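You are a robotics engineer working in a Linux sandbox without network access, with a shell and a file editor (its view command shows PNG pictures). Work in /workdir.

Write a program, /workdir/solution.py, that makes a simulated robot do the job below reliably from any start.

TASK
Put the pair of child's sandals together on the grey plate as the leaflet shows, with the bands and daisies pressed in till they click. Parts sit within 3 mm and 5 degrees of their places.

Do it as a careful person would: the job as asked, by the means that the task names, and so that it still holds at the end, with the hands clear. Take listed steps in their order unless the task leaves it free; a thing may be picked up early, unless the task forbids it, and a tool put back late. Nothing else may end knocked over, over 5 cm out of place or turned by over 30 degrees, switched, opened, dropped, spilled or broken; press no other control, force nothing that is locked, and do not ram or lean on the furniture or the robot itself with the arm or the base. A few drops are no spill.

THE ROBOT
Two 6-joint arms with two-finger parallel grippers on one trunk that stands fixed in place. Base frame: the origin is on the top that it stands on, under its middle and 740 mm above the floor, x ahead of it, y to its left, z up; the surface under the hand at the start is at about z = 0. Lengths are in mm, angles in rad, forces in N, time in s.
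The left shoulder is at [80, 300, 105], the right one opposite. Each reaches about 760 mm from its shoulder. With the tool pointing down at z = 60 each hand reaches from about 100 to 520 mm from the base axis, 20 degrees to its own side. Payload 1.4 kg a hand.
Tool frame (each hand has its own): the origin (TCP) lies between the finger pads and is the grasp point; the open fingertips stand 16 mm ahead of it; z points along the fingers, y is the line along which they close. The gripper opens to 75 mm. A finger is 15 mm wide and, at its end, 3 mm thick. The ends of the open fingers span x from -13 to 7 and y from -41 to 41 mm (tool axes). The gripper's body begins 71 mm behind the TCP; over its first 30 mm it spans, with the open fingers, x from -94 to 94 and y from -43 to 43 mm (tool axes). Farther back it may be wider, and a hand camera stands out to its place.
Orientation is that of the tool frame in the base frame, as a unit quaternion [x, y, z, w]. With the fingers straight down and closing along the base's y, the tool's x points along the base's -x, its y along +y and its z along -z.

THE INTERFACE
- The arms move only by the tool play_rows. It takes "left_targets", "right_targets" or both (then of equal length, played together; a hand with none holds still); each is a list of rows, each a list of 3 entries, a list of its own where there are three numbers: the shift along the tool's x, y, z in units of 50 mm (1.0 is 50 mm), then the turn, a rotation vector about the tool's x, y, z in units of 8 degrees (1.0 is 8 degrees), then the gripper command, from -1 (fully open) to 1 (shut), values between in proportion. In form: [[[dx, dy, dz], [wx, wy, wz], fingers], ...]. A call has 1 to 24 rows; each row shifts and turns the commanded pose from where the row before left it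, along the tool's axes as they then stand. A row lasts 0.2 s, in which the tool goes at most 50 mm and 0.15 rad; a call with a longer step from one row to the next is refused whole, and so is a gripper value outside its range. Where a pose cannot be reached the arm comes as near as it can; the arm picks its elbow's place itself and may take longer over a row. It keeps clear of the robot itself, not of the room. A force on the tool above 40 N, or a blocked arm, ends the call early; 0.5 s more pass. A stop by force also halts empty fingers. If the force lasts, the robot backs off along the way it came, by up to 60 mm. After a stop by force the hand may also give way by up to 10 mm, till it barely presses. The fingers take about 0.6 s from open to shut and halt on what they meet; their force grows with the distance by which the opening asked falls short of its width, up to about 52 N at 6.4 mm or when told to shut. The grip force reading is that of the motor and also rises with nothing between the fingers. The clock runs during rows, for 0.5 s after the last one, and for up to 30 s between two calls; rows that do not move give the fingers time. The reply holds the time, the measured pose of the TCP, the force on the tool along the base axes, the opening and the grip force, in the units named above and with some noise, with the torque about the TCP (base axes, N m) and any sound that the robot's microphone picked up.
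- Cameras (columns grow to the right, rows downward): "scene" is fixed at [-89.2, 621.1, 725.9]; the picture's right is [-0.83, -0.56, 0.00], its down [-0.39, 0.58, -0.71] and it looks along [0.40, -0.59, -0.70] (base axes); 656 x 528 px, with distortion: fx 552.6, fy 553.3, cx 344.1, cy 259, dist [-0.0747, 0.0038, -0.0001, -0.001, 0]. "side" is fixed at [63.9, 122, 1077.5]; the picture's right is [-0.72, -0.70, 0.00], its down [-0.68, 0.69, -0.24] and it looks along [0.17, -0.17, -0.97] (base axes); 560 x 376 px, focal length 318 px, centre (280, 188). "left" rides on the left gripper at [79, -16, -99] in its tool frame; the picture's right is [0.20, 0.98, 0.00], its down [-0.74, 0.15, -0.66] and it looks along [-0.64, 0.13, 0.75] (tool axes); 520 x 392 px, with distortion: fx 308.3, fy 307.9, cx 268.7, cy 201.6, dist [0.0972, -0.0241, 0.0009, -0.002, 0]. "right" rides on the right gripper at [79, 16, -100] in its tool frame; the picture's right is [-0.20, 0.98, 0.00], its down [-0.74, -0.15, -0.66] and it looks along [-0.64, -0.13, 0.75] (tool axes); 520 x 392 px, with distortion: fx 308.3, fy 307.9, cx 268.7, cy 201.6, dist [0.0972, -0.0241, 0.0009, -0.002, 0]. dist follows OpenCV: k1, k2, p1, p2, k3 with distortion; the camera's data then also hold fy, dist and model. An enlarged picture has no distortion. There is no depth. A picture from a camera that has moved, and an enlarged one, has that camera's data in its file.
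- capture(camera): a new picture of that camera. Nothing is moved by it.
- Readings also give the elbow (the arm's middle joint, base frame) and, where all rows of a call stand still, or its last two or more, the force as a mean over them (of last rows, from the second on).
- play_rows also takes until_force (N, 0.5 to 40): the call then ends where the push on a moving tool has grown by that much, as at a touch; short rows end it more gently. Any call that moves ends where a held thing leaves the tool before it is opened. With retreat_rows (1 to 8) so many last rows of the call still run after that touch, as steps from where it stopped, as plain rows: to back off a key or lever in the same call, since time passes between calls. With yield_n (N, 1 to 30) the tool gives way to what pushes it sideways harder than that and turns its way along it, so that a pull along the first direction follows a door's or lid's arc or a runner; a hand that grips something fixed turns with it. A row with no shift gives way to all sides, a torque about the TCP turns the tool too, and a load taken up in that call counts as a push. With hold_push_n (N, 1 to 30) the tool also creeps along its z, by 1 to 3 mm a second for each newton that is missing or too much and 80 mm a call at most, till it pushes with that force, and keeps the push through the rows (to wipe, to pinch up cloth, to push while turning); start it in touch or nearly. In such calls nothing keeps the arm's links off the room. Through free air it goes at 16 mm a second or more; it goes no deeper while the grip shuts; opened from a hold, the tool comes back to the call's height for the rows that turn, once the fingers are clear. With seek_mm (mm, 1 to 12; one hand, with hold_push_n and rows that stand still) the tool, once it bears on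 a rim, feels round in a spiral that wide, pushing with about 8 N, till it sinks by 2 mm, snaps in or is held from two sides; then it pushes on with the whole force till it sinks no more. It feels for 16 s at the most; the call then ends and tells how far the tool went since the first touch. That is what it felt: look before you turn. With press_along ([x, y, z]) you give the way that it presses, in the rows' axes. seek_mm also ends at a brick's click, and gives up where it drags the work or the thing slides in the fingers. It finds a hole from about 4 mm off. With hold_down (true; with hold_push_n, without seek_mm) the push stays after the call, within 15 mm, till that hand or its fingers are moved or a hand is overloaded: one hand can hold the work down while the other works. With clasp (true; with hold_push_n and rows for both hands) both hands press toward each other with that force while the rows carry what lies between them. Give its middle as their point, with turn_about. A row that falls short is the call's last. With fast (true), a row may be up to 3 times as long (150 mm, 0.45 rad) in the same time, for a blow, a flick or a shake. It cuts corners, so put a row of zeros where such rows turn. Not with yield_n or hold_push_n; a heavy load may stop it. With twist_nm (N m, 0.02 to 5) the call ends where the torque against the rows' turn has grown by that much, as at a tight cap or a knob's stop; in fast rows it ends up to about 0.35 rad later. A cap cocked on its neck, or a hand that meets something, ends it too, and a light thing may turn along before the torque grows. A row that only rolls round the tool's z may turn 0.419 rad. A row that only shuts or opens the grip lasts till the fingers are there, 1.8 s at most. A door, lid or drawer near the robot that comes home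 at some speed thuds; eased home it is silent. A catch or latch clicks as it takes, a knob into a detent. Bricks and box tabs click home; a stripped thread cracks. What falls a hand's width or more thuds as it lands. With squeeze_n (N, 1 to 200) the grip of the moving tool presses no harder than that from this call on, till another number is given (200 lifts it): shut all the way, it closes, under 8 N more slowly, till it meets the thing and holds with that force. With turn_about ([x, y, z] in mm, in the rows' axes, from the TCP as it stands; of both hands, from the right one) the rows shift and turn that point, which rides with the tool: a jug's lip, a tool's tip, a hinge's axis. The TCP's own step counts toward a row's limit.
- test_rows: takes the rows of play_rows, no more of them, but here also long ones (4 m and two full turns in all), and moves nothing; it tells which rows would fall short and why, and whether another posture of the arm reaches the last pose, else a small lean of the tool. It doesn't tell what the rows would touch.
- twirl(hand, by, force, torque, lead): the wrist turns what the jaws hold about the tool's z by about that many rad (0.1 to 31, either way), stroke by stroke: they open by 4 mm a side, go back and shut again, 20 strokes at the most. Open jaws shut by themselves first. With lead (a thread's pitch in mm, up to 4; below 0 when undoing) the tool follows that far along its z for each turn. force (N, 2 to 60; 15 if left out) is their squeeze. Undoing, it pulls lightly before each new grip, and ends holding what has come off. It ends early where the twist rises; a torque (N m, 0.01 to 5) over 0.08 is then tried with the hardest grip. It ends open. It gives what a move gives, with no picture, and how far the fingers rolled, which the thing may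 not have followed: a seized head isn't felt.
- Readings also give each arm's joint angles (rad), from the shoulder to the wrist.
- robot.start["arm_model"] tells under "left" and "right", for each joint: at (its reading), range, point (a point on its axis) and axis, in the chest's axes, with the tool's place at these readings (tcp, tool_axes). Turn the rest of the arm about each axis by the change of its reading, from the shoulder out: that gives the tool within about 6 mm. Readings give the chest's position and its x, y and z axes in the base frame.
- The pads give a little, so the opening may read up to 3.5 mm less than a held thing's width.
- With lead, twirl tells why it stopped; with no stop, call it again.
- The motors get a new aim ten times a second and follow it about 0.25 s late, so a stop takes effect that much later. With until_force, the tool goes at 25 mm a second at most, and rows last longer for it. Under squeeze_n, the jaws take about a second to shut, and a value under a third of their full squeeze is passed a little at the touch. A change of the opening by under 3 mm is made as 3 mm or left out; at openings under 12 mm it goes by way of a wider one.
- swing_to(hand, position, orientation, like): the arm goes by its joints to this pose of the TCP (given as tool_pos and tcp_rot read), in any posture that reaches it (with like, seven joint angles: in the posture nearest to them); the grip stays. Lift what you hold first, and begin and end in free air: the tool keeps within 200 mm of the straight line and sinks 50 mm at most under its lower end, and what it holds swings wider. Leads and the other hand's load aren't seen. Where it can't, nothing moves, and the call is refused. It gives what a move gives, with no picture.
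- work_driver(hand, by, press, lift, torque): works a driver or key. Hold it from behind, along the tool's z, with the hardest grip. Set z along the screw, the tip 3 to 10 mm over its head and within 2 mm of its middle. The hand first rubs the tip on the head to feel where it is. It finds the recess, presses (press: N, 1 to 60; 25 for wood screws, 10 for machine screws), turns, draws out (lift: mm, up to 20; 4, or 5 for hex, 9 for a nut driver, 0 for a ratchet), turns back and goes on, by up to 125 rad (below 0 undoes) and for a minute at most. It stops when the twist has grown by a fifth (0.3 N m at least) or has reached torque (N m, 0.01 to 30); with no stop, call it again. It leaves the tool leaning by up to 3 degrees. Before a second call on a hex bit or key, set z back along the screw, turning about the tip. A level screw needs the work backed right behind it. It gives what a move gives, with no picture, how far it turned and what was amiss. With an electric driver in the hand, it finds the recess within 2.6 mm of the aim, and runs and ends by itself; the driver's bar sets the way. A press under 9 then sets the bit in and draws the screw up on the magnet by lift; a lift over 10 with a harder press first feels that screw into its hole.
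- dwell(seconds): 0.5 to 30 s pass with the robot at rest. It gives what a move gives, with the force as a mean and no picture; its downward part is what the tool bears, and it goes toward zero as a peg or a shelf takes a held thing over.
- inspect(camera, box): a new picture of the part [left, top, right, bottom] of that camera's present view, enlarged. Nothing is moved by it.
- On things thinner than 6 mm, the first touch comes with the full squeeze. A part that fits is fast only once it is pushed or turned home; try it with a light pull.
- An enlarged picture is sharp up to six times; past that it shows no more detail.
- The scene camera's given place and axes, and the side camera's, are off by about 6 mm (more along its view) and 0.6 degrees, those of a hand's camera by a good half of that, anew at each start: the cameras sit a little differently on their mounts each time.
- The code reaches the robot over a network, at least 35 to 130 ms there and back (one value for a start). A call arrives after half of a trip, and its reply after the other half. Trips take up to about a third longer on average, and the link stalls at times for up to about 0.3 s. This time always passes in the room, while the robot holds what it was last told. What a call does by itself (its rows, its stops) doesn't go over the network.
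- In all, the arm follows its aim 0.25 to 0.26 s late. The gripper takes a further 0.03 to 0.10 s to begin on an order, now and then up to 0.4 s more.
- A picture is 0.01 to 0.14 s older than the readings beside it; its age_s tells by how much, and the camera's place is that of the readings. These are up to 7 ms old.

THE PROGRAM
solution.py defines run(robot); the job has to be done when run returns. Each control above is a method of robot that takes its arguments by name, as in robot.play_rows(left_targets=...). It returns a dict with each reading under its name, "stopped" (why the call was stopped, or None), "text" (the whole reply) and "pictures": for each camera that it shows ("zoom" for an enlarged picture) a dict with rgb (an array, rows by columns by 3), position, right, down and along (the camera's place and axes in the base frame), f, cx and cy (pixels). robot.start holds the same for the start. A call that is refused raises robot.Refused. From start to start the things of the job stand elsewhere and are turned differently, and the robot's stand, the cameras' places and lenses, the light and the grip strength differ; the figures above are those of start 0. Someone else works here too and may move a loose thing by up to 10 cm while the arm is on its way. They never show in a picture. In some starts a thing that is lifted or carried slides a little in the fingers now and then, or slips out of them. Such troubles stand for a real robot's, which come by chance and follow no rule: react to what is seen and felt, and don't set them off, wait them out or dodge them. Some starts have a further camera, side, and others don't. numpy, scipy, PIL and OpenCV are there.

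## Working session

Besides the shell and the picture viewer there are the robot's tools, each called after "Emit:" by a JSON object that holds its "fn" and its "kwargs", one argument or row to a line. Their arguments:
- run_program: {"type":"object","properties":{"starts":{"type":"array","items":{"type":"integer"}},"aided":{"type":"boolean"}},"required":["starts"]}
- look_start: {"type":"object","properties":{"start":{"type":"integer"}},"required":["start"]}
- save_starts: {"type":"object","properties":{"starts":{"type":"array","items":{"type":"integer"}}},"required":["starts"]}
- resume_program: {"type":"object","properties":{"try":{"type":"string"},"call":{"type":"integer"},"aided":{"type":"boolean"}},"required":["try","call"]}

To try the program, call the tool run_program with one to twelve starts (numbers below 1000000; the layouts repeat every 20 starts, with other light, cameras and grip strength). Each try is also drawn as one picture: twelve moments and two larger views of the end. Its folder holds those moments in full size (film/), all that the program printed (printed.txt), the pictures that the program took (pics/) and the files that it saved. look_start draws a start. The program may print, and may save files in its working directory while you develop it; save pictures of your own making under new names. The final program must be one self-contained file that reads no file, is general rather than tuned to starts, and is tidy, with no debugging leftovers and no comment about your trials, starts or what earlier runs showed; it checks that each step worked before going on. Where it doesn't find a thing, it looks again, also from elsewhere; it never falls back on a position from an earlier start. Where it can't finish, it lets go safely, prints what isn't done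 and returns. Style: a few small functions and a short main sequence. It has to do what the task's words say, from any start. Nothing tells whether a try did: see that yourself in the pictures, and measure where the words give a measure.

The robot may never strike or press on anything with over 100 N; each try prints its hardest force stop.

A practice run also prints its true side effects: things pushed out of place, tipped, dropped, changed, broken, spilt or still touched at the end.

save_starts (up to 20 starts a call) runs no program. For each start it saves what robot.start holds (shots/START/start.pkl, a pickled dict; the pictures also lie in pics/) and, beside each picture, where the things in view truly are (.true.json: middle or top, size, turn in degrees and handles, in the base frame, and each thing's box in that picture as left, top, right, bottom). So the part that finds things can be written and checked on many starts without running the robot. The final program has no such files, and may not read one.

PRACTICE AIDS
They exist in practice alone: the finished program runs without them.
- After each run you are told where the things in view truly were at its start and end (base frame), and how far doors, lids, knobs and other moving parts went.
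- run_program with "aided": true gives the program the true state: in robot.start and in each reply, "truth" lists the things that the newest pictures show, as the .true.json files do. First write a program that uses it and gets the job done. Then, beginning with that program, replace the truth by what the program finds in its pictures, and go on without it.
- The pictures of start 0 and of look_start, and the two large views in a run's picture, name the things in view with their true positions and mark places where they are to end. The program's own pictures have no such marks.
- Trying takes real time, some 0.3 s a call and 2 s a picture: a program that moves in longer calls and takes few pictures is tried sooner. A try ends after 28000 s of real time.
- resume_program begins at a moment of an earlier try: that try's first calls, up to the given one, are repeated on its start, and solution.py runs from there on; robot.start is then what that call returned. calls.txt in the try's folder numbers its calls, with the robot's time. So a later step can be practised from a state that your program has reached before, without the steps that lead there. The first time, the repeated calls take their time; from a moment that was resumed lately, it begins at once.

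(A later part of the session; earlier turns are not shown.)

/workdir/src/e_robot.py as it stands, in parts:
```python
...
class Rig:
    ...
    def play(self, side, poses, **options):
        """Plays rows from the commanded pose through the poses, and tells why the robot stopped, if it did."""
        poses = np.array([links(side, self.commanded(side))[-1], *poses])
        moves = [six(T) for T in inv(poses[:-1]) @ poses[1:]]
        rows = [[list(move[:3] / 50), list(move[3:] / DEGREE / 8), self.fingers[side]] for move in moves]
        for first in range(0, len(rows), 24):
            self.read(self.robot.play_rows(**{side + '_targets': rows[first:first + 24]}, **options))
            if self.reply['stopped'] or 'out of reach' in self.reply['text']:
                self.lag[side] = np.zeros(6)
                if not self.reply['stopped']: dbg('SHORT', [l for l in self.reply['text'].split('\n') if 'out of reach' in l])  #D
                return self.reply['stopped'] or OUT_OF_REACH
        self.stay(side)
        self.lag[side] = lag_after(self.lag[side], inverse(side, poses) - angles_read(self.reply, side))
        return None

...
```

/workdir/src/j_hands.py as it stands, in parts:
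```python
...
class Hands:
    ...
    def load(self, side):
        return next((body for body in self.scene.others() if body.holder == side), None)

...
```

Emit:
{"fn": "run_program", "kwargs": {
  "starts": [105,109,111,114,116,117,118,119,120,122,127,130]
}}

```text
start 105: the program ran to its end; ended at 1151 s after 1010 calls; force stops 0; side effects: none; picture: runs/057_start105/film.png
truly, at the start (base frame, mm): sandal assembly plate middle [267.0, -71.0, 8.0], turned -89.0 degrees; left sandal tread middle [188.0, 54.0, 25.0], turned 35.0 degrees; left cork platform middle [257.0, 211.0, 23.0], turned 1.0 degrees; left footbed middle [256.0, 311.0, 19.0], turned 1.0 degrees; right sandal tread middle [296.0, -215.0, 25.0], turned 7.0 degrees; right cork platform middle [274.0, -365.0, 23.0], turned 1.0 degrees; right footbed middle [275.0, -465.0, 19.0], turned 1.0 degrees; instep band middle [407.0, 365.0, 13.0], turned -132.0 degrees; middle band middle [436.0, 109.0, 32.0], turned 1.0 degrees; left toe band middle [545.0, 198.0, 8.0], turned 82.0 degrees; daisy stud middle [348.0, 69.0, 15.0], turned -19.0 degrees; instep band middle [463.0, -466.0, 20.0], turned -19.0 degrees; middle band middle [450.0, -258.0, 32.0], turned 1.0 degrees; right toe band middle [453.0, -415.0, 15.0], turned -40.0 degrees; daisy stud middle [394.0, -294.0, 15.0], turned 7.0 degrees; right sandal parts board middle [316.0, -365.0, 11.0], turned -89.0 degrees
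truly, at the end (base frame, mm): sandal assembly plate middle [267.0, -71.0, 8.0], turned -89.0 degrees; left sandal tread middle [266.0, -21.0, 21.0], turned 1.0 degrees; left cork platform middle [266.0, -21.0, 21.0], turned 1.0 degrees; left footbed middle [265.0, -21.0, 31.0], turned 1.0 degrees; right sandal tread middle [267.0, -122.0, 21.0], turned 0.0 degrees; right cork platform middle [267.0, -122.0, 21.0], turned 0.0 degrees; right footbed middle [267.0, -122.0, 31.0], turned 0.0 degrees; instep band middle [259.0, -17.0, 51.0], turned -179.0 degrees; middle band middle [299.0, -20.0, 43.0], turned 1.0 degrees; left toe band middle [338.0, -21.0, 42.0], turned -179.0 degrees; daisy stud middle [338.0, -21.0, 64.0], turned -28.0 degrees; instep band middle [261.0, -126.0, 51.0], turned 180.0 degrees; middle band middle [301.0, -123.0, 43.0], turned 180.0 degrees; right toe band middle [340.0, -120.0, 42.0], turned 0.0 degrees; daisy stud middle [340.0, -120.0, 64.0], turned 30.0 degrees; duster middle [214.0, 455.0, 19.0], its own corners [[283.0, 500.0, 1.0], [262.0, 426.0, 18.0], [124.0, 404.0, 1.0], [127.0, 486.0, 11.0]], 24% lying open
Both sandals are put together.

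start 109: the program ran to its end; ended at 1387 s after 1054 calls; force stops 0; side effects: none; picture: runs/057_start109/film.png
truly, at the start (base frame, mm): sandal assembly plate middle [264.0, 24.0, 8.0], turned -96.0 degrees; left sandal tread middle [273.0, 207.0, 29.0], turned 0.0 degrees; left cork platform middle [273.0, 307.0, 23.0], turned 0.0 degrees; left footbed middle [273.0, 407.0, 19.0], turned 0.0 degrees; right sandal tread middle [179.0, -113.0, 21.0], turned -155.0 degrees; right cork platform middle [260.0, -272.0, 23.0], turned 3.0 degrees; right footbed middle [264.0, -372.0, 19.0], turned 3.0 degrees; instep band middle [513.0, 432.0, 8.0], turned -23.0 degrees; middle band middle [443.0, 257.0, 30.0], turned -95.0 degrees; left toe band middle [495.0, 335.0, 8.0], turned 78.0 degrees; daisy stud middle [429.0, 138.0, 12.0], turned 177.0 degrees; instep band middle [442.0, -375.0, 40.0], turned 3.0 degrees; middle band middle [433.0, -160.0, 32.0], turned 3.0 degrees; right toe band middle [438.0, -270.0, 31.0], turned 3.0 degrees; daisy stud middle [386.0, -180.0, 15.0], turned -80.0 degrees; left sandal parts board middle [315.0, 308.0, 11.0], turned -90.0 degrees
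truly, at the end (base frame, mm): sandal assembly plate middle [264.0, 24.0, 8.0], turned -96.0 degrees; left sandal tread middle [268.0, 74.0, 21.0], turned -6.0 degrees; left cork platform middle [267.0, 75.0, 21.0], turned -6.0 degrees; left footbed middle [267.0, 74.0, 31.0], turned -6.0 degrees; right sandal tread middle [260.0, -24.0, 21.0], turned -6.0 degrees; right cork platform middle [260.0, -24.0, 21.0], turned -7.0 degrees; right footbed middle [260.0, -24.0, 31.0], turned -7.0 degrees; instep band middle [262.0, 79.0, 51.0], turned -5.0 degrees; middle band middle [301.0, 72.0, 43.0], turned -6.0 degrees; left toe band middle [339.0, 66.0, 42.0], turned -5.0 degrees; daisy stud middle [268.0, 151.0, 6.0], turned -175.0 degrees; instep band middle [253.0, -27.0, 51.0], turned 173.0 degrees; middle band middle [293.0, -28.0, 43.0], turned -7.0 degrees; right toe band middle [332.0, -30.0, 42.0], turned -7.0 degrees; daisy stud middle [332.0, -30.0, 64.0], turned 143.0 degrees; left sandal parts board middle [315.0, 308.0, 11.0], turned -90.0 degrees
Stopped: the left daisy could not be set in: no grasp reaches it. Not done: left daisy, left final check, right final check

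start 111: the program ran to its end; ended at 1171 s after 1043 calls; force stops 0; side effects: none; picture: runs/057_start111/film.png
truly, at the start (base frame, mm): sandal assembly plate middle [280.0, 25.0, 8.0], turned -90.0 degrees; left sandal tread middle [238.0, 200.0, 29.0], turned 4.0 degrees; left cork platform middle [273.0, 307.0, 23.0], turned 0.0 degrees; left footbed middle [273.0, 407.0, 19.0], turned 0.0 degrees; right sandal tread middle [286.0, -135.0, 26.0], turned 6.0 degrees; right cork platform middle [262.0, -271.0, 23.0], turned 6.0 degrees; right footbed middle [271.0, -370.0, 19.0], turned 6.0 degrees; instep band middle [469.0, 457.0, 9.0], turned -135.0 degrees; middle band middle [503.0, 278.0, 8.0], turned 41.0 degrees; left toe band middle [451.0, 313.0, 31.0], turned 0.0 degrees; daisy stud middle [399.0, 152.0, 7.0], turned -155.0 degrees; instep band middle [508.0, -333.0, 30.0], turned -98.0 degrees; middle band middle [466.0, -172.0, 22.0], turned 5.0 degrees; right toe band middle [430.0, -310.0, 16.0], turned -179.0 degrees; daisy stud middle [383.0, -209.0, 21.0], turned -84.0 degrees; left sandal parts board middle [315.0, 308.0, 11.0], turned -90.0 degrees
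truly, at the end (base frame, mm): sandal assembly plate middle [280.0, 25.0, 8.0], turned -90.0 degrees; left sandal tread middle [280.0, 75.0, 21.0], turned 0.0 degrees; left cork platform middle [281.0, 75.0, 21.0], turned 0.0 degrees; left footbed middle [280.0, 75.0, 31.0], turned 0.0 degrees; right sandal tread middle [279.0, -23.0, 21.0], turned 0.0 degrees; right cork platform middle [280.0, -24.0, 21.0], turned 0.0 degrees; right footbed middle [280.0, -24.0, 31.0], turned 0.0 degrees; instep band middle [274.0, 78.0, 51.0], turned 0.0 degrees; middle band middle [314.0, 75.0, 43.0], turned -180.0 degrees; left toe band middle [353.0, 73.0, 42.0], turned -180.0 degrees; daisy stud middle [353.0, 73.0, 64.0], turned -90.0 degrees; instep band middle [274.0, -28.0, 51.0], turned 0.0 degrees; middle band middle [313.0, -24.0, 43.0], turned 0.0 degrees; right toe band middle [352.0, -21.0, 42.0], turned 0.0 degrees; daisy stud middle [352.0, -21.0, 64.0], turned 149.0 degrees; left sandal parts board middle [315.0, 309.0, 11.0], turned -90.0 degrees
Both sandals are put together.

start 114: the program ran to its end; ended at 1029 s after 920 calls; force stops 0; side effects: none; picture: runs/057_start114/film.png
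truly, at the start (base frame, mm): sandal assembly plate middle [257.0, 34.0, 8.0], turned -94.0 degrees; left sandal tread middle [208.0, 158.0, 25.0], turned -163.0 degrees; left cork platform middle [273.0, 307.0, 23.0], turned 0.0 degrees; left footbed middle [273.0, 407.0, 19.0], turned 0.0 degrees; right sandal tread middle [222.0, -133.0, 25.0], turned -22.0 degrees; right cork platform middle [256.0, -272.0, 23.0], turned -1.0 degrees; right footbed middle [255.0, -372.0, 19.0], turned -1.0 degrees; instep band middle [451.0, 418.0, 40.0], turned 0.0 degrees; middle band middle [435.0, 113.0, 8.0], turned 17.0 degrees; left toe band middle [489.0, 341.0, 21.0], turned 180.0 degrees; daisy stud middle [422.0, 311.0, 15.0], turned -135.0 degrees; instep band middle [455.0, -385.0, 21.0], turned 179.0 degrees; middle band middle [435.0, -170.0, 32.0], turned -1.0 degrees; right toe band middle [434.0, -279.0, 31.0], turned -1.0 degrees; daisy stud middle [383.0, -184.0, 15.0], turned 53.0 degrees; left sandal parts board middle [315.0, 308.0, 11.0], turned -90.0 degrees
truly, at the end (base frame, mm): sandal assembly plate middle [257.0, 34.0, 8.0], turned -94.0 degrees; left sandal tread middle [260.0, 84.0, 21.0], turned -4.0 degrees; left cork platform middle [259.0, 84.0, 21.0], turned -4.0 degrees; left footbed middle [259.0, 84.0, 31.0], turned -4.0 degrees; right sandal tread middle [253.0, -15.0, 21.0], turned -4.0 degrees; right cork platform middle [253.0, -15.0, 21.0], turned -5.0 degrees; right footbed middle [253.0, -15.0, 31.0], turned -5.0 degrees; instep band middle [253.0, 88.0, 51.0], turned -3.0 degrees; middle band middle [293.0, 82.0, 43.0], turned -3.0 degrees; left toe band middle [332.0, 77.0, 42.0], turned 176.0 degrees; daisy stud middle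 [332.0, 77.0, 64.0], turned -154.0 degrees; instep band middle [246.0, -18.0, 51.0], turned -5.0 degrees; middle band middle [286.0, -18.0, 43.0], turned 175.0 degrees; right toe band middle [325.0, -18.0, 42.0], turned 175.0 degrees; daisy stud middle [325.0, -18.0, 64.0], turned 85.0 degrees; left sandal parts board middle [315.0, 308.0, 11.0], turned -90.0 degrees
Both sandals are put together.

start 116: the program ran to its end; ended at 1169 s after 984 calls; force stops 0; side effects: none; picture: runs/057_start116/film.png
truly, at the start (base frame, mm): sandal assembly plate middle [280.0, 75.0, 8.0], turned -90.0 degrees; left sandal tread middle [273.0, 257.0, 29.0], turned 0.0 degrees; left cork platform middle [273.0, 357.0, 23.0], turned 0.0 degrees; left footbed middle [273.0, 457.0, 19.0], turned 0.0 degrees; right sandal tread middle [196.0, -82.0, 26.0], turned -172.0 degrees; right cork platform middle [273.0, -207.0, 23.0], turned 0.0 degrees; right footbed middle [273.0, -307.0, 19.0], turned 0.0 degrees; instep band middle [431.0, 548.0, 8.0], turned 102.0 degrees; middle band middle [437.0, 231.0, 16.0], turned 83.0 degrees; left toe band middle [487.0, 351.0, 9.0], turned -104.0 degrees; daisy stud middle [411.0, 362.0, 15.0], turned -34.0 degrees; instep band middle [446.0, -359.0, 20.0], turned 74.0 degrees; middle band middle [451.0, -103.0, 32.0], turned 0.0 degrees; right toe band middle [465.0, -242.0, 22.0], turned -19.0 degrees; daisy stud middle [355.0, -81.0, 15.0], turned -132.0 degrees; left sandal parts board middle [315.0, 358.0, 11.0], turned -90.0 degrees
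truly, at the end (base frame, mm): sandal assembly plate middle [280.0, 75.0, 8.0], turned -90.0 degrees; left sandal tread middle [279.0, 126.0, 21.0], turned 1.0 degrees; left cork platform middle [279.0, 126.0, 21.0], turned 1.0 degrees; left footbed middle [279.0, 126.0, 31.0], turned 1.0 degrees; right sandal tread middle [280.0, 26.0, 21.0], turned 0.0 degrees; right cork platform middle [280.0, 25.0, 21.0], turned 0.0 degrees; right footbed middle [280.0, 26.0, 31.0], turned 0.0 degrees; instep band middle [272.0, 130.0, 51.0], turned -179.0 degrees; middle band middle [312.0, 127.0, 43.0], turned -179.0 degrees; left toe band middle [351.0, 125.0, 42.0], turned 1.0 degrees; daisy stud middle [351.0, 125.0, 64.0], turned 151.0 degrees; instep band middle [273.0, 22.0, 51.0], turned 180.0 degrees; middle band middle [313.0, 25.0, 43.0], turned 0.0 degrees; right toe band middle [352.0, 27.0, 42.0], turned 0.0 degrees; daisy stud middle [352.0, 27.0, 64.0], turned -151.0 degrees; left sandal parts board middle [315.0, 358.0, 11.0], turned -90.0 degrees
Both sandals are put together.

start 117: the program ran to its end; ended at 1182 s after 1081 calls; force stops 0; side effects: none; picture: runs/057_start117/film.png
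truly, at the start (base frame, mm): sandal assembly plate middle [259.0, 124.0, 8.0], turned -82.0 degrees; left sandal tread middle [273.0, 307.0, 29.0], turned 0.0 degrees; left cork platform middle [273.0, 407.0, 23.0], turned 0.0 degrees; left footbed middle [273.0, 507.0, 19.0], turned 0.0 degrees; right sandal tread middle [246.0, -39.0, 29.0], turned 15.0 degrees; right cork platform middle [273.0, -157.0, 23.0], turned 0.0 degrees; right footbed middle [273.0, -257.0, 19.0], turned 0.0 degrees; instep band middle [536.0, 444.0, 17.0], turned -69.0 degrees; middle band middle [451.0, 303.0, 32.0], turned 0.0 degrees; left toe band middle [541.0, 425.0, 8.0], turned -69.0 degrees; daisy stud middle [400.0, 358.0, 21.0], turned -90.0 degrees; instep band middle [470.0, -336.0, 8.0], turned -62.0 degrees; middle band middle [451.0, -53.0, 32.0], turned 0.0 degrees; right toe band middle [440.0, -206.0, 16.0], turned -174.0 degrees; daisy stud middle [424.0, -144.0, 14.0], turned 53.0 degrees; duster middle [214.0, 655.0, 19.0], its own corners [[283.0, 700.0, 1.0], [262.0, 626.0, 18.0], [124.0, 604.0, 1.0], [127.0, 686.0, 11.0]], 24% lying open
truly, at the end (base frame, mm): sandal assembly plate middle [259.0, 124.0, 8.0], turned -82.0 degrees; left sandal tread middle [251.0, 174.0, 21.0], turned 9.0 degrees; left cork platform middle [251.0, 174.0, 21.0], turned 9.0 degrees; left footbed middle [251.0, 174.0, 31.0], turned 9.0 degrees; right sandal tread middle [266.0, 75.0, 21.0], turned 8.0 degrees; right cork platform middle [266.0, 75.0, 21.0], turned 8.0 degrees; right footbed middle [265.0, 76.0, 31.0], turned 8.0 degrees; instep band middle [244.0, 177.0, 51.0], turned -171.0 degrees; middle band middle [284.0, 179.0, 43.0], turned 9.0 degrees; left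 toe band middle [323.0, 183.0, 42.0], turned 9.0 degrees; daisy stud middle [323.0, 183.0, 64.0], turned -141.0 degrees; instep band middle [260.0, 71.0, 51.0], turned -172.0 degrees; middle band middle [299.0, 80.0, 43.0], turned 8.0 degrees; right toe band middle [337.0, 87.0, 42.0], turned 7.0 degrees; daisy stud middle [337.0, 87.0, 64.0], turned -84.0 degrees; left sandal parts board middle [315.0, 408.0, 11.0], turned -90.0 degrees
Both sandals are put together.

start 118: the program ran to its end; ended at 1026 s after 940 calls; force stops 0; side effects: none; picture: runs/057_start118/film.png
truly, at the start (base frame, mm): sandal assembly plate middle [280.0, -75.0, 8.0], turned -90.0 degrees; left sandal tread middle [273.0, 107.0, 29.0], turned 0.0 degrees; left cork platform middle [273.0, 207.0, 23.0], turned 0.0 degrees; left footbed middle [273.0, 307.0, 19.0], turned 0.0 degrees; right sandal tread middle [262.0, -255.0, 29.0], turned 2.0 degrees; right cork platform middle [267.0, -355.0, 23.0], turned 2.0 degrees; right footbed middle [271.0, -455.0, 19.0], turned 2.0 degrees; instep band middle [451.0, 318.0, 40.0], turned 0.0 degrees; middle band middle [437.0, 56.0, 16.0], turned 90.0 degrees; left toe band middle [457.0, -55.0, 8.0], turned -105.0 degrees; daisy stud middle [400.0, 158.0, 21.0], turned -90.0 degrees; instep band middle [459.0, -517.0, 13.0], turned -86.0 degrees; middle band middle [440.0, -243.0, 32.0], turned 2.0 degrees; right toe band middle [445.0, -353.0, 31.0], turned 2.0 degrees; daisy stud middle [391.0, -300.0, 21.0], turned -88.0 degrees; right sandal parts board middle [308.0, -354.0, 11.0], turned -88.0 degrees
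truly, at the end (base frame, mm): sandal assembly plate middle [280.0, -75.0, 8.0], turned -90.0 degrees; left sandal tread middle [280.0, -25.0, 21.0], turned 0.0 degrees; left cork platform middle [280.0, -25.0, 21.0], turned 0.0 degrees; left footbed middle [279.0, -24.0, 31.0], turned 0.0 degrees; right sandal tread middle [279.0, -125.0, 21.0], turned 0.0 degrees; right cork platform middle [279.0, -125.0, 21.0], turned 0.0 degrees; right footbed middle [278.0, -125.0, 31.0], turned -1.0 degrees; instep band middle [273.0, -21.0, 51.0], turned 180.0 degrees; middle band middle [313.0, -24.0, 43.0], turned 0.0 degrees; left toe band middle [352.0, -27.0, 42.0], turned 0.0 degrees; daisy stud middle [352.0, -27.0, 64.0], turned -90.0 degrees; instep band middle [272.0, -129.0, 51.0], turned 180.0 degrees; middle band middle [312.0, -125.0, 43.0], turned 180.0 degrees; right toe band middle [351.0, -123.0, 42.0], turned 0.0 degrees; daisy stud middle [351.0, -123.0, 64.0], turned 149.0 degrees; duster middle [214.0, 455.0, 19.0], its own corners [[283.0, 500.0, 1.0], [262.0, 426.0, 18.0], [124.0, 404.0, 1.0], [127.0, 486.0, 11.0]], 24% lying open
Both sandals are put together.

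start 119: the program ran to its end; ended at 1019 s after 962 calls; force stops 0; side effects: none; picture: runs/057_start119/film.png
truly, at the start (base frame, mm): sandal assembly plate middle [271.0, 135.0, 8.0], turned -92.0 degrees; left sandal tread middle [273.0, 307.0, 29.0], turned 0.0 degrees; left cork platform middle [273.0, 407.0, 23.0], turned 0.0 degrees; left footbed middle [273.0, 507.0, 19.0], turned 0.0 degrees; right sandal tread middle [273.0, -57.0, 29.0], turned 0.0 degrees; right cork platform middle [273.0, -157.0, 23.0], turned 0.0 degrees; right footbed middle [273.0, -257.0, 19.0], turned 0.0 degrees; instep band middle [446.0, 548.0, 20.0], turned -98.0 degrees; middle band middle [451.0, 303.0, 32.0], turned 0.0 degrees; left toe band middle [499.0, 433.0, 8.0], turned 71.0 degrees; daisy stud middle [400.0, 358.0, 21.0], turned -90.0 degrees; instep band middle [484.0, -336.0, 8.0], turned -64.0 degrees; middle band middle [451.0, -53.0, 32.0], turned 0.0 degrees; right toe band middle [451.0, -163.0, 31.0], turned 0.0 degrees; daisy stud middle [409.0, -52.0, 15.0], turned -123.0 degrees; left sandal parts board middle [315.0, 408.0, 11.0], turned -90.0 degrees
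truly, at the end (base frame, mm): sandal assembly plate middle [271.0, 135.0, 8.0], turned -92.0 degrees; left sandal tread middle [272.0, 186.0, 21.0], turned -1.0 degrees; left cork platform middle [272.0, 186.0, 21.0], turned -1.0 degrees; left footbed middle [272.0, 185.0, 31.0], turned -2.0 degrees; right sandal tread middle [268.0, 86.0, 21.0], turned -2.0 degrees; right cork platform middle [268.0, 85.0, 21.0], turned -3.0 degrees; right footbed middle [268.0, 85.0, 31.0], turned -3.0 degrees; instep band middle [266.0, 190.0, 51.0], turned -1.0 degrees; middle band middle [306.0, 185.0, 43.0], turned -1.0 degrees; left toe band middle [345.0, 182.0, 42.0], turned -1.0 degrees; daisy stud middle [345.0, 182.0, 64.0], turned 89.0 degrees; instep band middle [261.0, 82.0, 51.0], turned 177.0 degrees; middle band middle [301.0, 83.0, 43.0], turned -2.0 degrees; right toe band middle [340.0, 84.0, 42.0], turned -2.0 degrees; daisy stud middle [340.0, 84.0, 64.0], turned -93.0 degrees; left sandal parts board middle [316.0, 409.0, 11.0], turned -90.0 degrees
Both sandals are put together.

start 120: the program ran to its end; ended at 1186 s after 1006 calls; force stops 0; side effects: none; picture: runs/057_start120/film.png
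truly, at the start (base frame, mm): sandal assembly plate middle [310.0, -40.0, 8.0], turned -90.0 degrees; left sandal tread middle [277.0, 95.0, 25.0], turned 23.0 degrees; left cork platform middle [301.0, 240.0, 23.0], turned 5.0 degrees; left footbed middle [293.0, 340.0, 19.0], turned 5.0 degrees; right sandal tread middle [285.0, -170.0, 29.0], turned 142.0 degrees; right cork platform middle [303.0, -322.0, 23.0], turned 0.0 degrees; right footbed middle [303.0, -422.0, 19.0], turned 0.0 degrees; instep band middle [553.0, 379.0, 8.0], turned -93.0 degrees; middle band middle [487.0, 151.0, 32.0], turned 5.0 degrees; left toe band middle [585.0, 272.0, 8.0], turned 119.0 degrees; daisy stud middle [434.0, 274.0, 15.0], turned -36.0 degrees; instep band middle [485.0, -379.0, 19.0], turned -74.0 degrees; middle band middle [481.0, -218.0, 32.0], turned 0.0 degrees; right toe band middle [563.0, -312.0, 8.0], turned 92.0 degrees; daisy stud middle [439.0, -245.0, 15.0], turned -131.0 degrees; right sandal parts board middle [345.0, -323.0, 11.0], turned -90.0 degrees
truly, at the end (base frame, mm): sandal assembly plate middle [310.0, -40.0, 8.0], turned -90.0 degrees; left sandal tread middle [309.0, 10.0, 21.0], turned 1.0 degrees; left cork platform middle [309.0, 10.0, 21.0], turned 1.0 degrees; left footbed middle [309.0, 10.0, 31.0], turned 1.0 degrees; right sandal tread middle [309.0, -91.0, 21.0], turned 0.0 degrees; right cork platform middle [309.0, -91.0, 21.0], turned 0.0 degrees; right footbed middle [309.0, -91.0, 31.0], turned 0.0 degrees; instep band middle [302.0, 14.0, 51.0], turned -179.0 degrees; middle band middle [342.0, 11.0, 43.0], turned 0.0 degrees; left toe band middle [381.0, 9.0, 42.0], turned -179.0 degrees; daisy stud middle [381.0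, 9.0, 64.0], turned -29.0 degrees; instep band middle [302.0, -95.0, 51.0], turned 180.0 degrees; middle band middle [342.0, -92.0, 43.0], turned 180.0 degrees; right toe band middle [381.0, -90.0, 42.0], turned 0.0 degrees; daisy stud middle [381.0, -90.0, 64.0], turned 89.0 degrees; duster middle [264.0, 505.0, 19.0], its own corners [[333.0, 550.0, 1.0], [312.0, 476.0, 18.0], [174.0, 454.0, 1.0], [177.0, 536.0, 11.0]], 24% lying open
Both sandals are put together.

start 122: the program ran to its end; ended at 1120 s after 953 calls; force stops 0; side effects: none; picture: runs/057_start122/film.png
truly, at the start (base frame, mm): sandal assembly plate middle [252.0, 9.0, 8.0], turned -89.0 degrees; left sandal tread middle [255.0, 208.0, 29.0], turned -3.0 degrees; left cork platform middle [260.0, 308.0, 23.0], turned -3.0 degrees; left footbed middle [265.0, 408.0, 19.0], turned -3.0 degrees; right sandal tread middle [316.0, -103.0, 28.0], turned 7.0 degrees; right cork platform middle [273.0, -257.0, 23.0], turned 0.0 degrees; right footbed middle [273.0, -357.0, 19.0], turned 0.0 degrees; instep band middle [452.0, 440.0, 14.0], turned -135.0 degrees; middle band middle [494.0, 277.0, 8.0], turned -147.0 degrees; left toe band middle [438.0, 305.0, 31.0], turned -3.0 degrees; daisy stud middle [419.0, 392.0, 15.0], turned 42.0 degrees; instep band middle [503.0, -331.0, 9.0], turned -171.0 degrees; middle band middle [494.0, -439.0, 8.0], turned -53.0 degrees; right toe band middle [451.0, -263.0, 31.0], turned 0.0 degrees; daisy stud middle [409.0, -235.0, 15.0], turned 159.0 degrees; right sandal parts board middle [315.0, -258.0, 11.0], turned -90.0 degrees
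truly, at the end (base frame, mm): sandal assembly plate middle [252.0, 9.0, 8.0], turned -89.0 degrees; left sandal tread middle [251.0, 60.0, 21.0], turned 1.0 degrees; left cork platform middle [251.0, 60.0, 21.0], turned 1.0 degrees; left footbed middle [251.0, 60.0, 31.0], turned 2.0 degrees; right sandal tread middle [252.0, -42.0, 21.0], turned 0.0 degrees; right cork platform middle [252.0, -42.0, 21.0], turned 0.0 degrees; right footbed middle [252.0, -41.0, 31.0], turned 0.0 degrees; instep band middle [245.0, 64.0, 51.0], turned 1.0 degrees; middle band middle [285.0, 62.0, 43.0], turned -179.0 degrees; left toe band middle [324.0, 60.0, 42.0], turned -179.0 degrees; daisy stud middle [324.0, 60.0, 64.0], turned -88.0 degrees; instep band middle [245.0, -46.0, 51.0], turned -180.0 degrees; middle band middle [285.0, -42.0, 43.0], turned -180.0 degrees; right toe band middle [324.0, -40.0, 42.0], turned -180.0 degrees; daisy stud middle [324.0, -40.0, 64.0], turned 43.0 degrees; left sandal parts board middle [302.0, 307.0, 11.0], turned -93.0 degrees
Both sandals are put together.

start 127: the program ran to its end; ended at 1383 s after 1144 calls; force stops 0; side effects: none; picture: runs/057_start127/film.png
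truly, at the start (base frame, mm): sandal assembly plate middle [303.0, 61.0, 8.0], turned -90.0 degrees; left sandal tread middle [323.0, 257.0, 29.0], turned 0.0 degrees; left cork platform middle [323.0, 357.0, 23.0], turned 0.0 degrees; left footbed middle [323.0, 457.0, 19.0], turned 0.0 degrees; right sandal tread middle [238.0, -68.0, 24.0], turned -16.0 degrees; right cork platform middle [313.0, -216.0, 23.0], turned 1.0 degrees; right footbed middle [315.0, -316.0, 19.0], turned 1.0 degrees; instep band middle [578.0, 465.0, 8.0], turned 160.0 degrees; middle band middle [467.0, 203.0, 13.0], turned -50.0 degrees; left toe band middle [585.0, 358.0, 8.0], turned 26.0 degrees; daisy stud middle [453.0, 384.0, 15.0], turned 178.0 degrees; instep band middle [493.0, -322.0, 40.0], turned 1.0 degrees; middle band middle [488.0, -107.0, 32.0], turned 1.0 degrees; right toe band middle [491.0, -217.0, 31.0], turned 1.0 degrees; daisy stud middle [446.0, -231.0, 15.0], turned 105.0 degrees; left sandal parts board middle [365.0, 358.0, 11.0], turned -90.0 degrees
truly, at the end (base frame, mm): sandal assembly plate middle [303.0, 61.0, 8.0], turned -90.0 degrees; left sandal tread middle [303.0, 110.0, 21.0], turned 0.0 degrees; left cork platform middle [303.0, 111.0, 21.0], turned 0.0 degrees; left footbed middle [302.0, 110.0, 31.0], turned 0.0 degrees; right sandal tread middle [303.0, 11.0, 21.0], turned 0.0 degrees; right cork platform middle [302.0, 11.0, 21.0], turned 0.0 degrees; right footbed middle [302.0, 11.0, 31.0], turned 0.0 degrees; instep band middle [296.0, 115.0, 51.0], turned 1.0 degrees; middle band middle [336.0, 111.0, 43.0], turned -180.0 degrees; left toe band middle [375.0, 109.0, 42.0], turned 1.0 degrees; daisy stud middle [375.0,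 109.0, 64.0], turned -89.0 degrees; instep band middle [296.0, 7.0, 51.0], turned 180.0 degrees; middle band middle [336.0, 10.0, 43.0], turned -1.0 degrees; right toe band middle [375.0, 13.0, 42.0], turned 0.0 degrees; daisy stud middle [375.0, 13.0, 64.0], turned 89.0 degrees; left sandal parts board middle [365.0, 358.0, 11.0], turned -90.0 degrees
Both sandals are put together.

start 130: the program ran to its end; ended at 1221 s after 1031 calls; force stops 0; side effects: none; picture: runs/057_start130/film.png
truly, at the start (base frame, mm): sandal assembly plate middle [330.0, -75.0, 8.0], turned -90.0 degrees; left sandal tread middle [275.0, 54.0, 26.0], turned 42.0 degrees; left cork platform middle [323.0, 207.0, 23.0], turned 0.0 degrees; left footbed middle [323.0, 307.0, 19.0], turned 0.0 degrees; right sandal tread middle [269.0, -236.0, 26.0], turned -179.0 degrees; right cork platform middle [317.0, -365.0, 23.0], turned 3.0 degrees; right footbed middle [322.0, -465.0, 19.0], turned 3.0 degrees; instep band middle [478.0, 372.0, 13.0], turned -114.0 degrees; middle band middle [501.0, 103.0, 32.0], turned 0.0 degrees; left toe band middle [546.0, 220.0, 25.0], turned 86.0 degrees; daisy stud middle [462.0, 93.0, 15.0], turned -29.0 degrees; instep band middle [553.0, -469.0, 8.0], turned -166.0 degrees; middle band middle [490.0, -252.0, 32.0], turned 3.0 degrees; right toe band middle [495.0, -362.0, 31.0], turned 3.0 degrees; daisy stud middle [453.0, -300.0, 17.0], turned -92.0 degrees; right sandal parts board middle [359.0, -363.0, 11.0], turned -87.0 degrees
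truly, at the end (base frame, mm): sandal assembly plate middle [330.0, -75.0, 8.0], turned -90.0 degrees; left sandal tread middle [330.0, -25.0, 21.0], turned 0.0 degrees; left cork platform middle [329.0, -24.0, 21.0], turned 0.0 degrees; left footbed middle [329.0, -24.0, 31.0], turned 0.0 degrees; right sandal tread middle [331.0, -124.0, 21.0], turned 0.0 degrees; right cork platform middle [331.0, -123.0, 21.0], turned 0.0 degrees; right footbed middle [331.0, -123.0, 31.0], turned 0.0 degrees; instep band middle [323.0, -20.0, 51.0], turned 0.0 degrees; middle band middle [363.0, -24.0, 43.0], turned 0.0 degrees; left toe band middle [402.0, -26.0, 42.0], turned 180.0 degrees; daisy stud middle [402.0, -26.0, 64.0], turned -31.0 degrees; instep band middle [325.0, -127.0, 51.0], turned 0.0 degrees; middle band middle [365.0, -124.0, 43.0], turned 0.0 degrees; right toe band middle [404.0, -121.0, 42.0], turned 180.0 degrees; daisy stud middle [404.0, -121.0, 64.0], turned -94.0 degrees; duster middle [264.0, 455.0, 19.0], its own corners [[333.0, 500.0, 1.0], [312.0, 426.0, 18.0], [174.0, 404.0, 1.0], [177.0, 486.0, 11.0]], 24% lying open
Both sandals are put together.
```

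```bash
cd /workdir && ls runs/057_start109/pics | grep png | tail -42 | tr '\n' ' '; python - <<'E'
import cv2,glob,numpy as np
F=sorted(glob.glob('/workdir/runs/057_start109/pics/*.png'),key=lambda f:int(f.split('/')[-1].split('_')[0]))[-42:]
T=[]
for f in F:
    i=cv2.resize(cv2.imread(f),(280,211),interpolation=cv2.INTER_AREA);cv2.putText(i,f.split('/')[-1][:-4],(4,16),0,.55,(0,255,255),2);T.append(i)
cv2.imwrite('/workdir/pics/m.png',np.vstack([np.hstack(T[i:i+7]) for i in range(0,42,7)]))
E
```

```text
849_zoom.png 852_zoom.png 858_zoom.png 863_zoom.png 864_zoom.png 867_zoom.png 874_zoom.png 880_zoom.png 881_zoom.png 884_zoom.png 885_zoom.png 888_zoom.png 889_zoom.png 894_zoom.png 895_zoom.png 899_zoom.png 900_zoom.png 908_zoom.png 911_zoom.png 917_zoom.png 923_zoom.png 924_zoom.png 927_zoom.png 935_zoom.png 945_left.png 948_left.png 951_left.png 955_left.png 958_left.png 961_left.png 965_left.png 968_left.png 971_left.png 974_left.png 977_left.png 980_left.png 983_left.png 986_left.png 989_left.png 992_left.png 995_left.png 998_left.png 
```

View /workdir/pics/m.png

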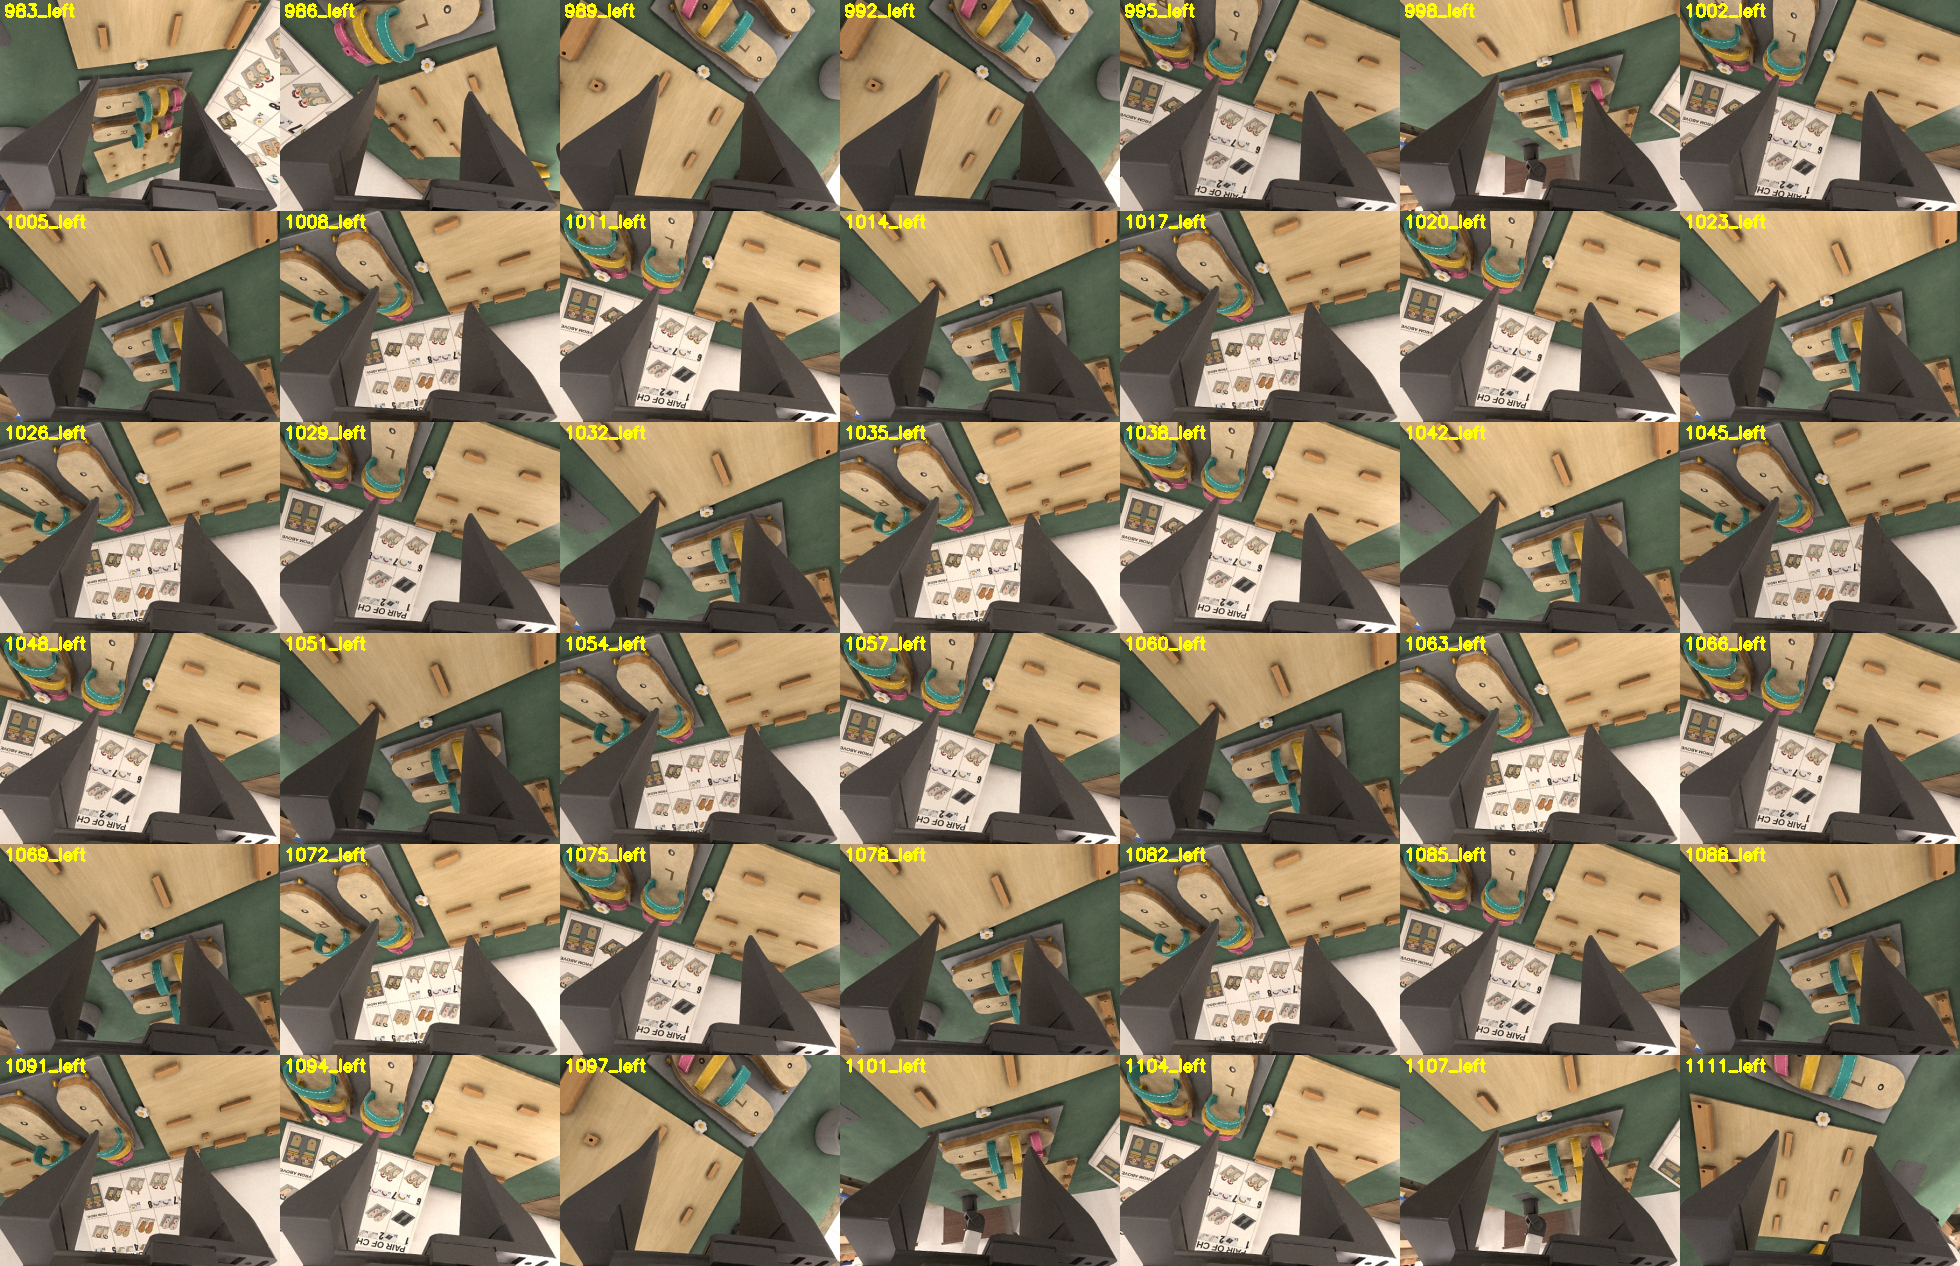

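```bash
cd /workdir && python - <<'E'
import cv2,glob,numpy as np
F=sorted(glob.glob('/workdir/runs/057_start109/pics/*.png'),key=lambda f:int(f.split('/')[-1].split('_')[0]))
F=[f for f in F if 911<=int(f.split('/')[-1].split('_')[0])<=958][:12]
T=[]
for f in F:
    i=cv2.resize(cv2.imread(f),(400,301),interpolation=cv2.INTER_AREA);cv2.putText(i,f.split('/')[-1][:-4],(4,16),0,.55,(0,255,255),2);T.append(i)
T+=[T[0]*0]*(12-len(T))
cv2.imwrite('/workdir/pics/m.png',np.vstack([np.hstack(T[i:i+4]) for i in range(0,12,4)]))
E
tail -n +860 runs/057_start109/calls.txt | head -32 | tr '\n' ';' | sed 's/play_rows/p/g; s/ s / /g'; wc -l runs/057_start109/calls.txt
```

```text
860 1026.9 p;861 1027.9 p;862 1028.8 p;863 1028.9 inspect;864 1057.2 p;865 1058.0 p;866 1061.0 p;867 1064.8 p;868 1065.7 p;869 1065.8 inspect;870 1066.0 inspect;871 1068.2 p;872 1069.0 p;873 1069.1 inspect;874 1070.5 p;875 1071.3 p;876 1072.7 p;877 1073.5 p;878 1075.1 p;879 1076.0 p;880 1076.1 inspect;881 1081.3 p;882 1082.2 p;883 1085.9 p;884 1086.7 p;885 1087.9 p;886 1088.7 p;887 1089.8 p;888 1094.2 p;889 1095.0 p;890 1095.2 capture;891 1099.9 p;1054 runs/057_start109/calls.txt
```

View /workdir/pics/m.png

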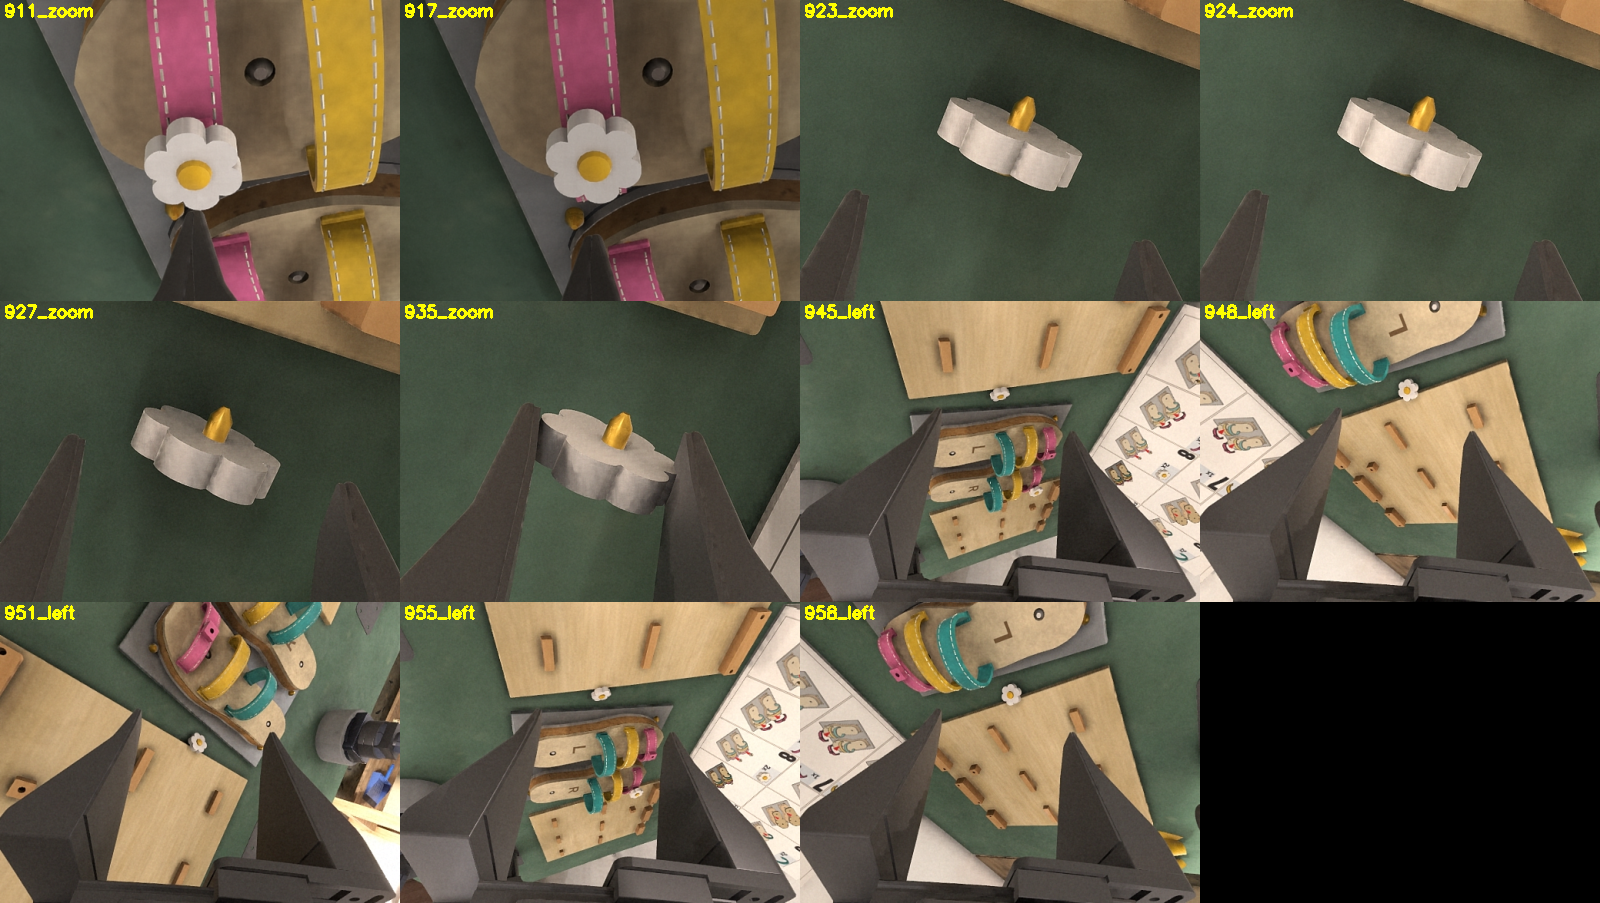

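```bash
cd /workdir && cat src/g_survey.py; python - <<'E'
import json,glob
for s in (9,):
  for f in glob.glob(f'/workdir/shots/{s}/pics/*.true.json'):
    t=json.load(open(f))
    for x in t['things']:
        if 'board' in x['name'] or 'cork' in x['name']: print(f[-20:],x['name'],x['centre'],x['size'],x['yaw'])
E
ls runs/050_start89/cp*.pkl | tr '\n' ' ' | sed 's/runs.050_start89.//g'
```

```text
# ---------------------------------------------------------------- the first look round

REST = np.array([0, -.2, 1.9, 1.3, 1.57, 0])
ROUND = np.array([(-.8, -.42, 2.04, 1.34, 1.01, 1.71), (-.63, .34, 1.2, 1.4, 1.02, 1.88), (-.14, -.57, 2.05, 1.37, .88, 1.8),
                  (.27, -.14, 1.67, 1.24, .94, 1.86), (.11, .1, 1.19, 1.41, 1.03, .69), (.6, .6, .95, 1.45, 1.5, 1.8),
                  (.75, .1, 1.6, 1.4, 1.57, .4), (1.25, .1, 1.48, 1.38, 2.27, -1.63), (.97, -.18, 1.85, 1.37, 2.47, -1.76),
                  (-.07, .15, 1.29, 1.16, 2.19, -1.44), (.2, -.26, 1.98, 1.37, 2.25, -1.65), REST])


def look_round(rig, aside=0.):
    """Pictures from high over the work, with colours balanced on the grey fingers."""
    views = []
    for side in SIDE:
        rig.fingers[side] = 1.
        rig.swing(side, [REST])
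    for side in SIDE:
        own = []
        for q in ROUND:
            rig.swing(side, [q + (aside, 0, 0, 0, 0, 0)])
            own.append(rig.look(side))
        grey = np.array([np.median(view.rgb[250:330, 240:300], (0, 1)) for view in own])
        rig.balance[side] = np.median(grey[:, 1:2] / grey, 0).astype(np.float32)
        for view in own:
            view.rgb *= rig.balance[side]
        views += own
    return views


def look_at_fingers(rig, shapes):
    """Enlarged pictures of each hand's fingertips at several openings."""
    watched = []
    for side, opening in itertools.product(SIDE, (15, 45, 75)):
        rig.set_fingers(side, opening)
        tips = [Body('finger', side, shapes[sign], shift(y=sign * .507 * rig.opening(side))) for sign in (1, -1)]
        view = rig.look(side, np.vstack([apply(rig.tool(side) @ tip.pose.T, tip.shape.rims[0][1][:, 0]) for tip in tips]))
        for tip in tips:
            tip.holder = side
            watched.append((view, tip, 1 - grow(view.blind, 3)))
    return watched


def calibrate(rig, shapes, views, fingers):
    """Fits the arms, the cork platforms, the footbeds and the plate to the pictures; returns the bodies that they show."""
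    sightings, soles = [sighting for view in views for sighting in holed_soles(view, shapes)], {}
    for sighting in sightings:
        T, key = sighting.body.pose.T, (sighting.body.kind, sighting.body.side)
        level = shift(*T[:2, 3], RAIL_TOP) @ turn('z', np.arctan2(T[1, 0], T[0, 0]))
        sighting.body = soles.setdefault(key, Body(*key, shapes[key], level, LEVEL))
    unknowns = [unknown for arm in rig.arms.values() for unknown in arm.unknowns()] + plays(views)
    for lenience in (70, 24, 7, 2.5):
        solve(sightings, unknowns + [body.pose for body in soles.values()], lenience)
    matches = [match_outline([view for view in views if view.side == side], 'dark', shapes['plate'].rims[0][1],
                             PLATE_TOP, np.arange(-16, 17, 2))[0] for side in SIDE]
    bodies = [*soles.values(), Body('plate', None, shapes['plate'], max(matches, key=lambda match: match[0])[1], LEVEL)]
    watched = [(view, body, clear) for view in views for clear in [view.clear()] for body in bodies if view.sees(body)]
    sightings = track(watched + fingers, unknowns + [body.pose for body in bodies], (16, 11, 8, 5, 3, 2, 1.2, .8))
    dbg('calibrated', [(body.kind, np.round(support(sightings, body), 2).tolist()) for body in bodies])  #D
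    return [body for body in bodies if support(sightings, body)[0] > .3]


def leaflet_poses(views):
    """Poses that the leaflet may have, the best first, from its lower edge."""
    edge = painted_rim(rectangle(0, 1, -210, 210), 0, 5)
    matches = match_outline(views, 'pale', edge[edge[:, 2, 0] < -.5], 0, np.arange(-9, 10, 1.5))
    return [T @ shift(z=4.5) for _, T in matches if T[0, 3] > 430]


def find_fixtures(rig, shapes):
    """Looks round, if need be again from other places, till it knows the plate, the leaflet and both boards."""
    for aside in (0, .12, -.12):
        views = look_round(rig, aside)
        scene = Scene(shapes, calibrate(rig, shapes, views, look_at_fingers(rig, shapes)))
        for T in leaflet_poses(views)[:1]:
            scene.add('leaflet', None, T)
        for (kind, across), side in itertools.product((('footbed', -100), ('cork', 0)), SIDE):
            if (kind, side) in scene.bodies:
                scene.add('board', side, scene.bodies[kind, side].pose.T @ shift(y=SIDE[side] * across))
        if {('plate', None), ('leaflet', None), ('board', 'left'), ('board', 'right')} <= set(scene.bodies):
            return scene, views
    raise Trouble('the plate, the leaflet or a parts board is nowhere to be seen')


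def survey(rig):
    """Finds what lies on the table; a part that is not seen now is searched for when its turn comes."""
    scene, views = find_fixtures(rig, make_shapes())
    for kind, side in itertools.product(ORDER, SIDE):
        if (kind, side) not in scene.bodies:
            scene.find(scene.add(kind, side, scene.bodies['board', side].pose.T @ shift(170, 0, UNSEEN)), views)
    return scene
s/000_side.true.json left cork platform [273.0, 307.0, 23.0] [210.0, 80.0, 14.0] 0.0
s/000_side.true.json right cork platform [260.0, -272.0, 23.0] [210.0, 80.0, 14.0] 3.0
s/000_side.true.json left sandal parts board [315.0, 308.0, 11.0] [300.0, 310.0, 22.0] -90.0
/000_scene.true.json left cork platform [273.0, 307.0, 23.0] [210.0, 80.0, 14.0] 0.0
/000_scene.true.json right cork platform [260.0, -272.0, 23.0] [210.0, 80.0, 14.0] 3.0
/000_scene.true.json left sandal parts board [315.0, 308.0, 11.0] [300.0, 310.0, 22.0] -90.0
/000_right.true.json left cork platform [273.0, 307.0, 23.0] [210.0, 80.0, 14.0] 0.0
/000_right.true.json right cork platform [260.0, -272.0, 23.0] [210.0, 80.0, 14.0] 3.0
/000_right.true.json left sandal parts board [315.0, 308.0, 11.0] [300.0, 310.0, 22.0] -90.0
s/000_left.true.json left cork platform [273.0, 307.0, 23.0] [210.0, 80.0, 14.0] 0.0
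s/000_left.true.json right cork platform [260.0, -272.0, 23.0] [210.0, 80.0, 14.0] 3.0
s/000_left.true.json left sandal parts board [315.0, 308.0, 11.0] [300.0, 310.0, 22.0] -90.0
cp130.pkl cp170.pkl cp214.pkl cp264.pkl cp305.pkl cp349.pkl cp412.pkl cp501.pkl cp584.pkl cp644.pkl cp705.pkl cp792.pkl cp864.pkl cp87.pkl 
```

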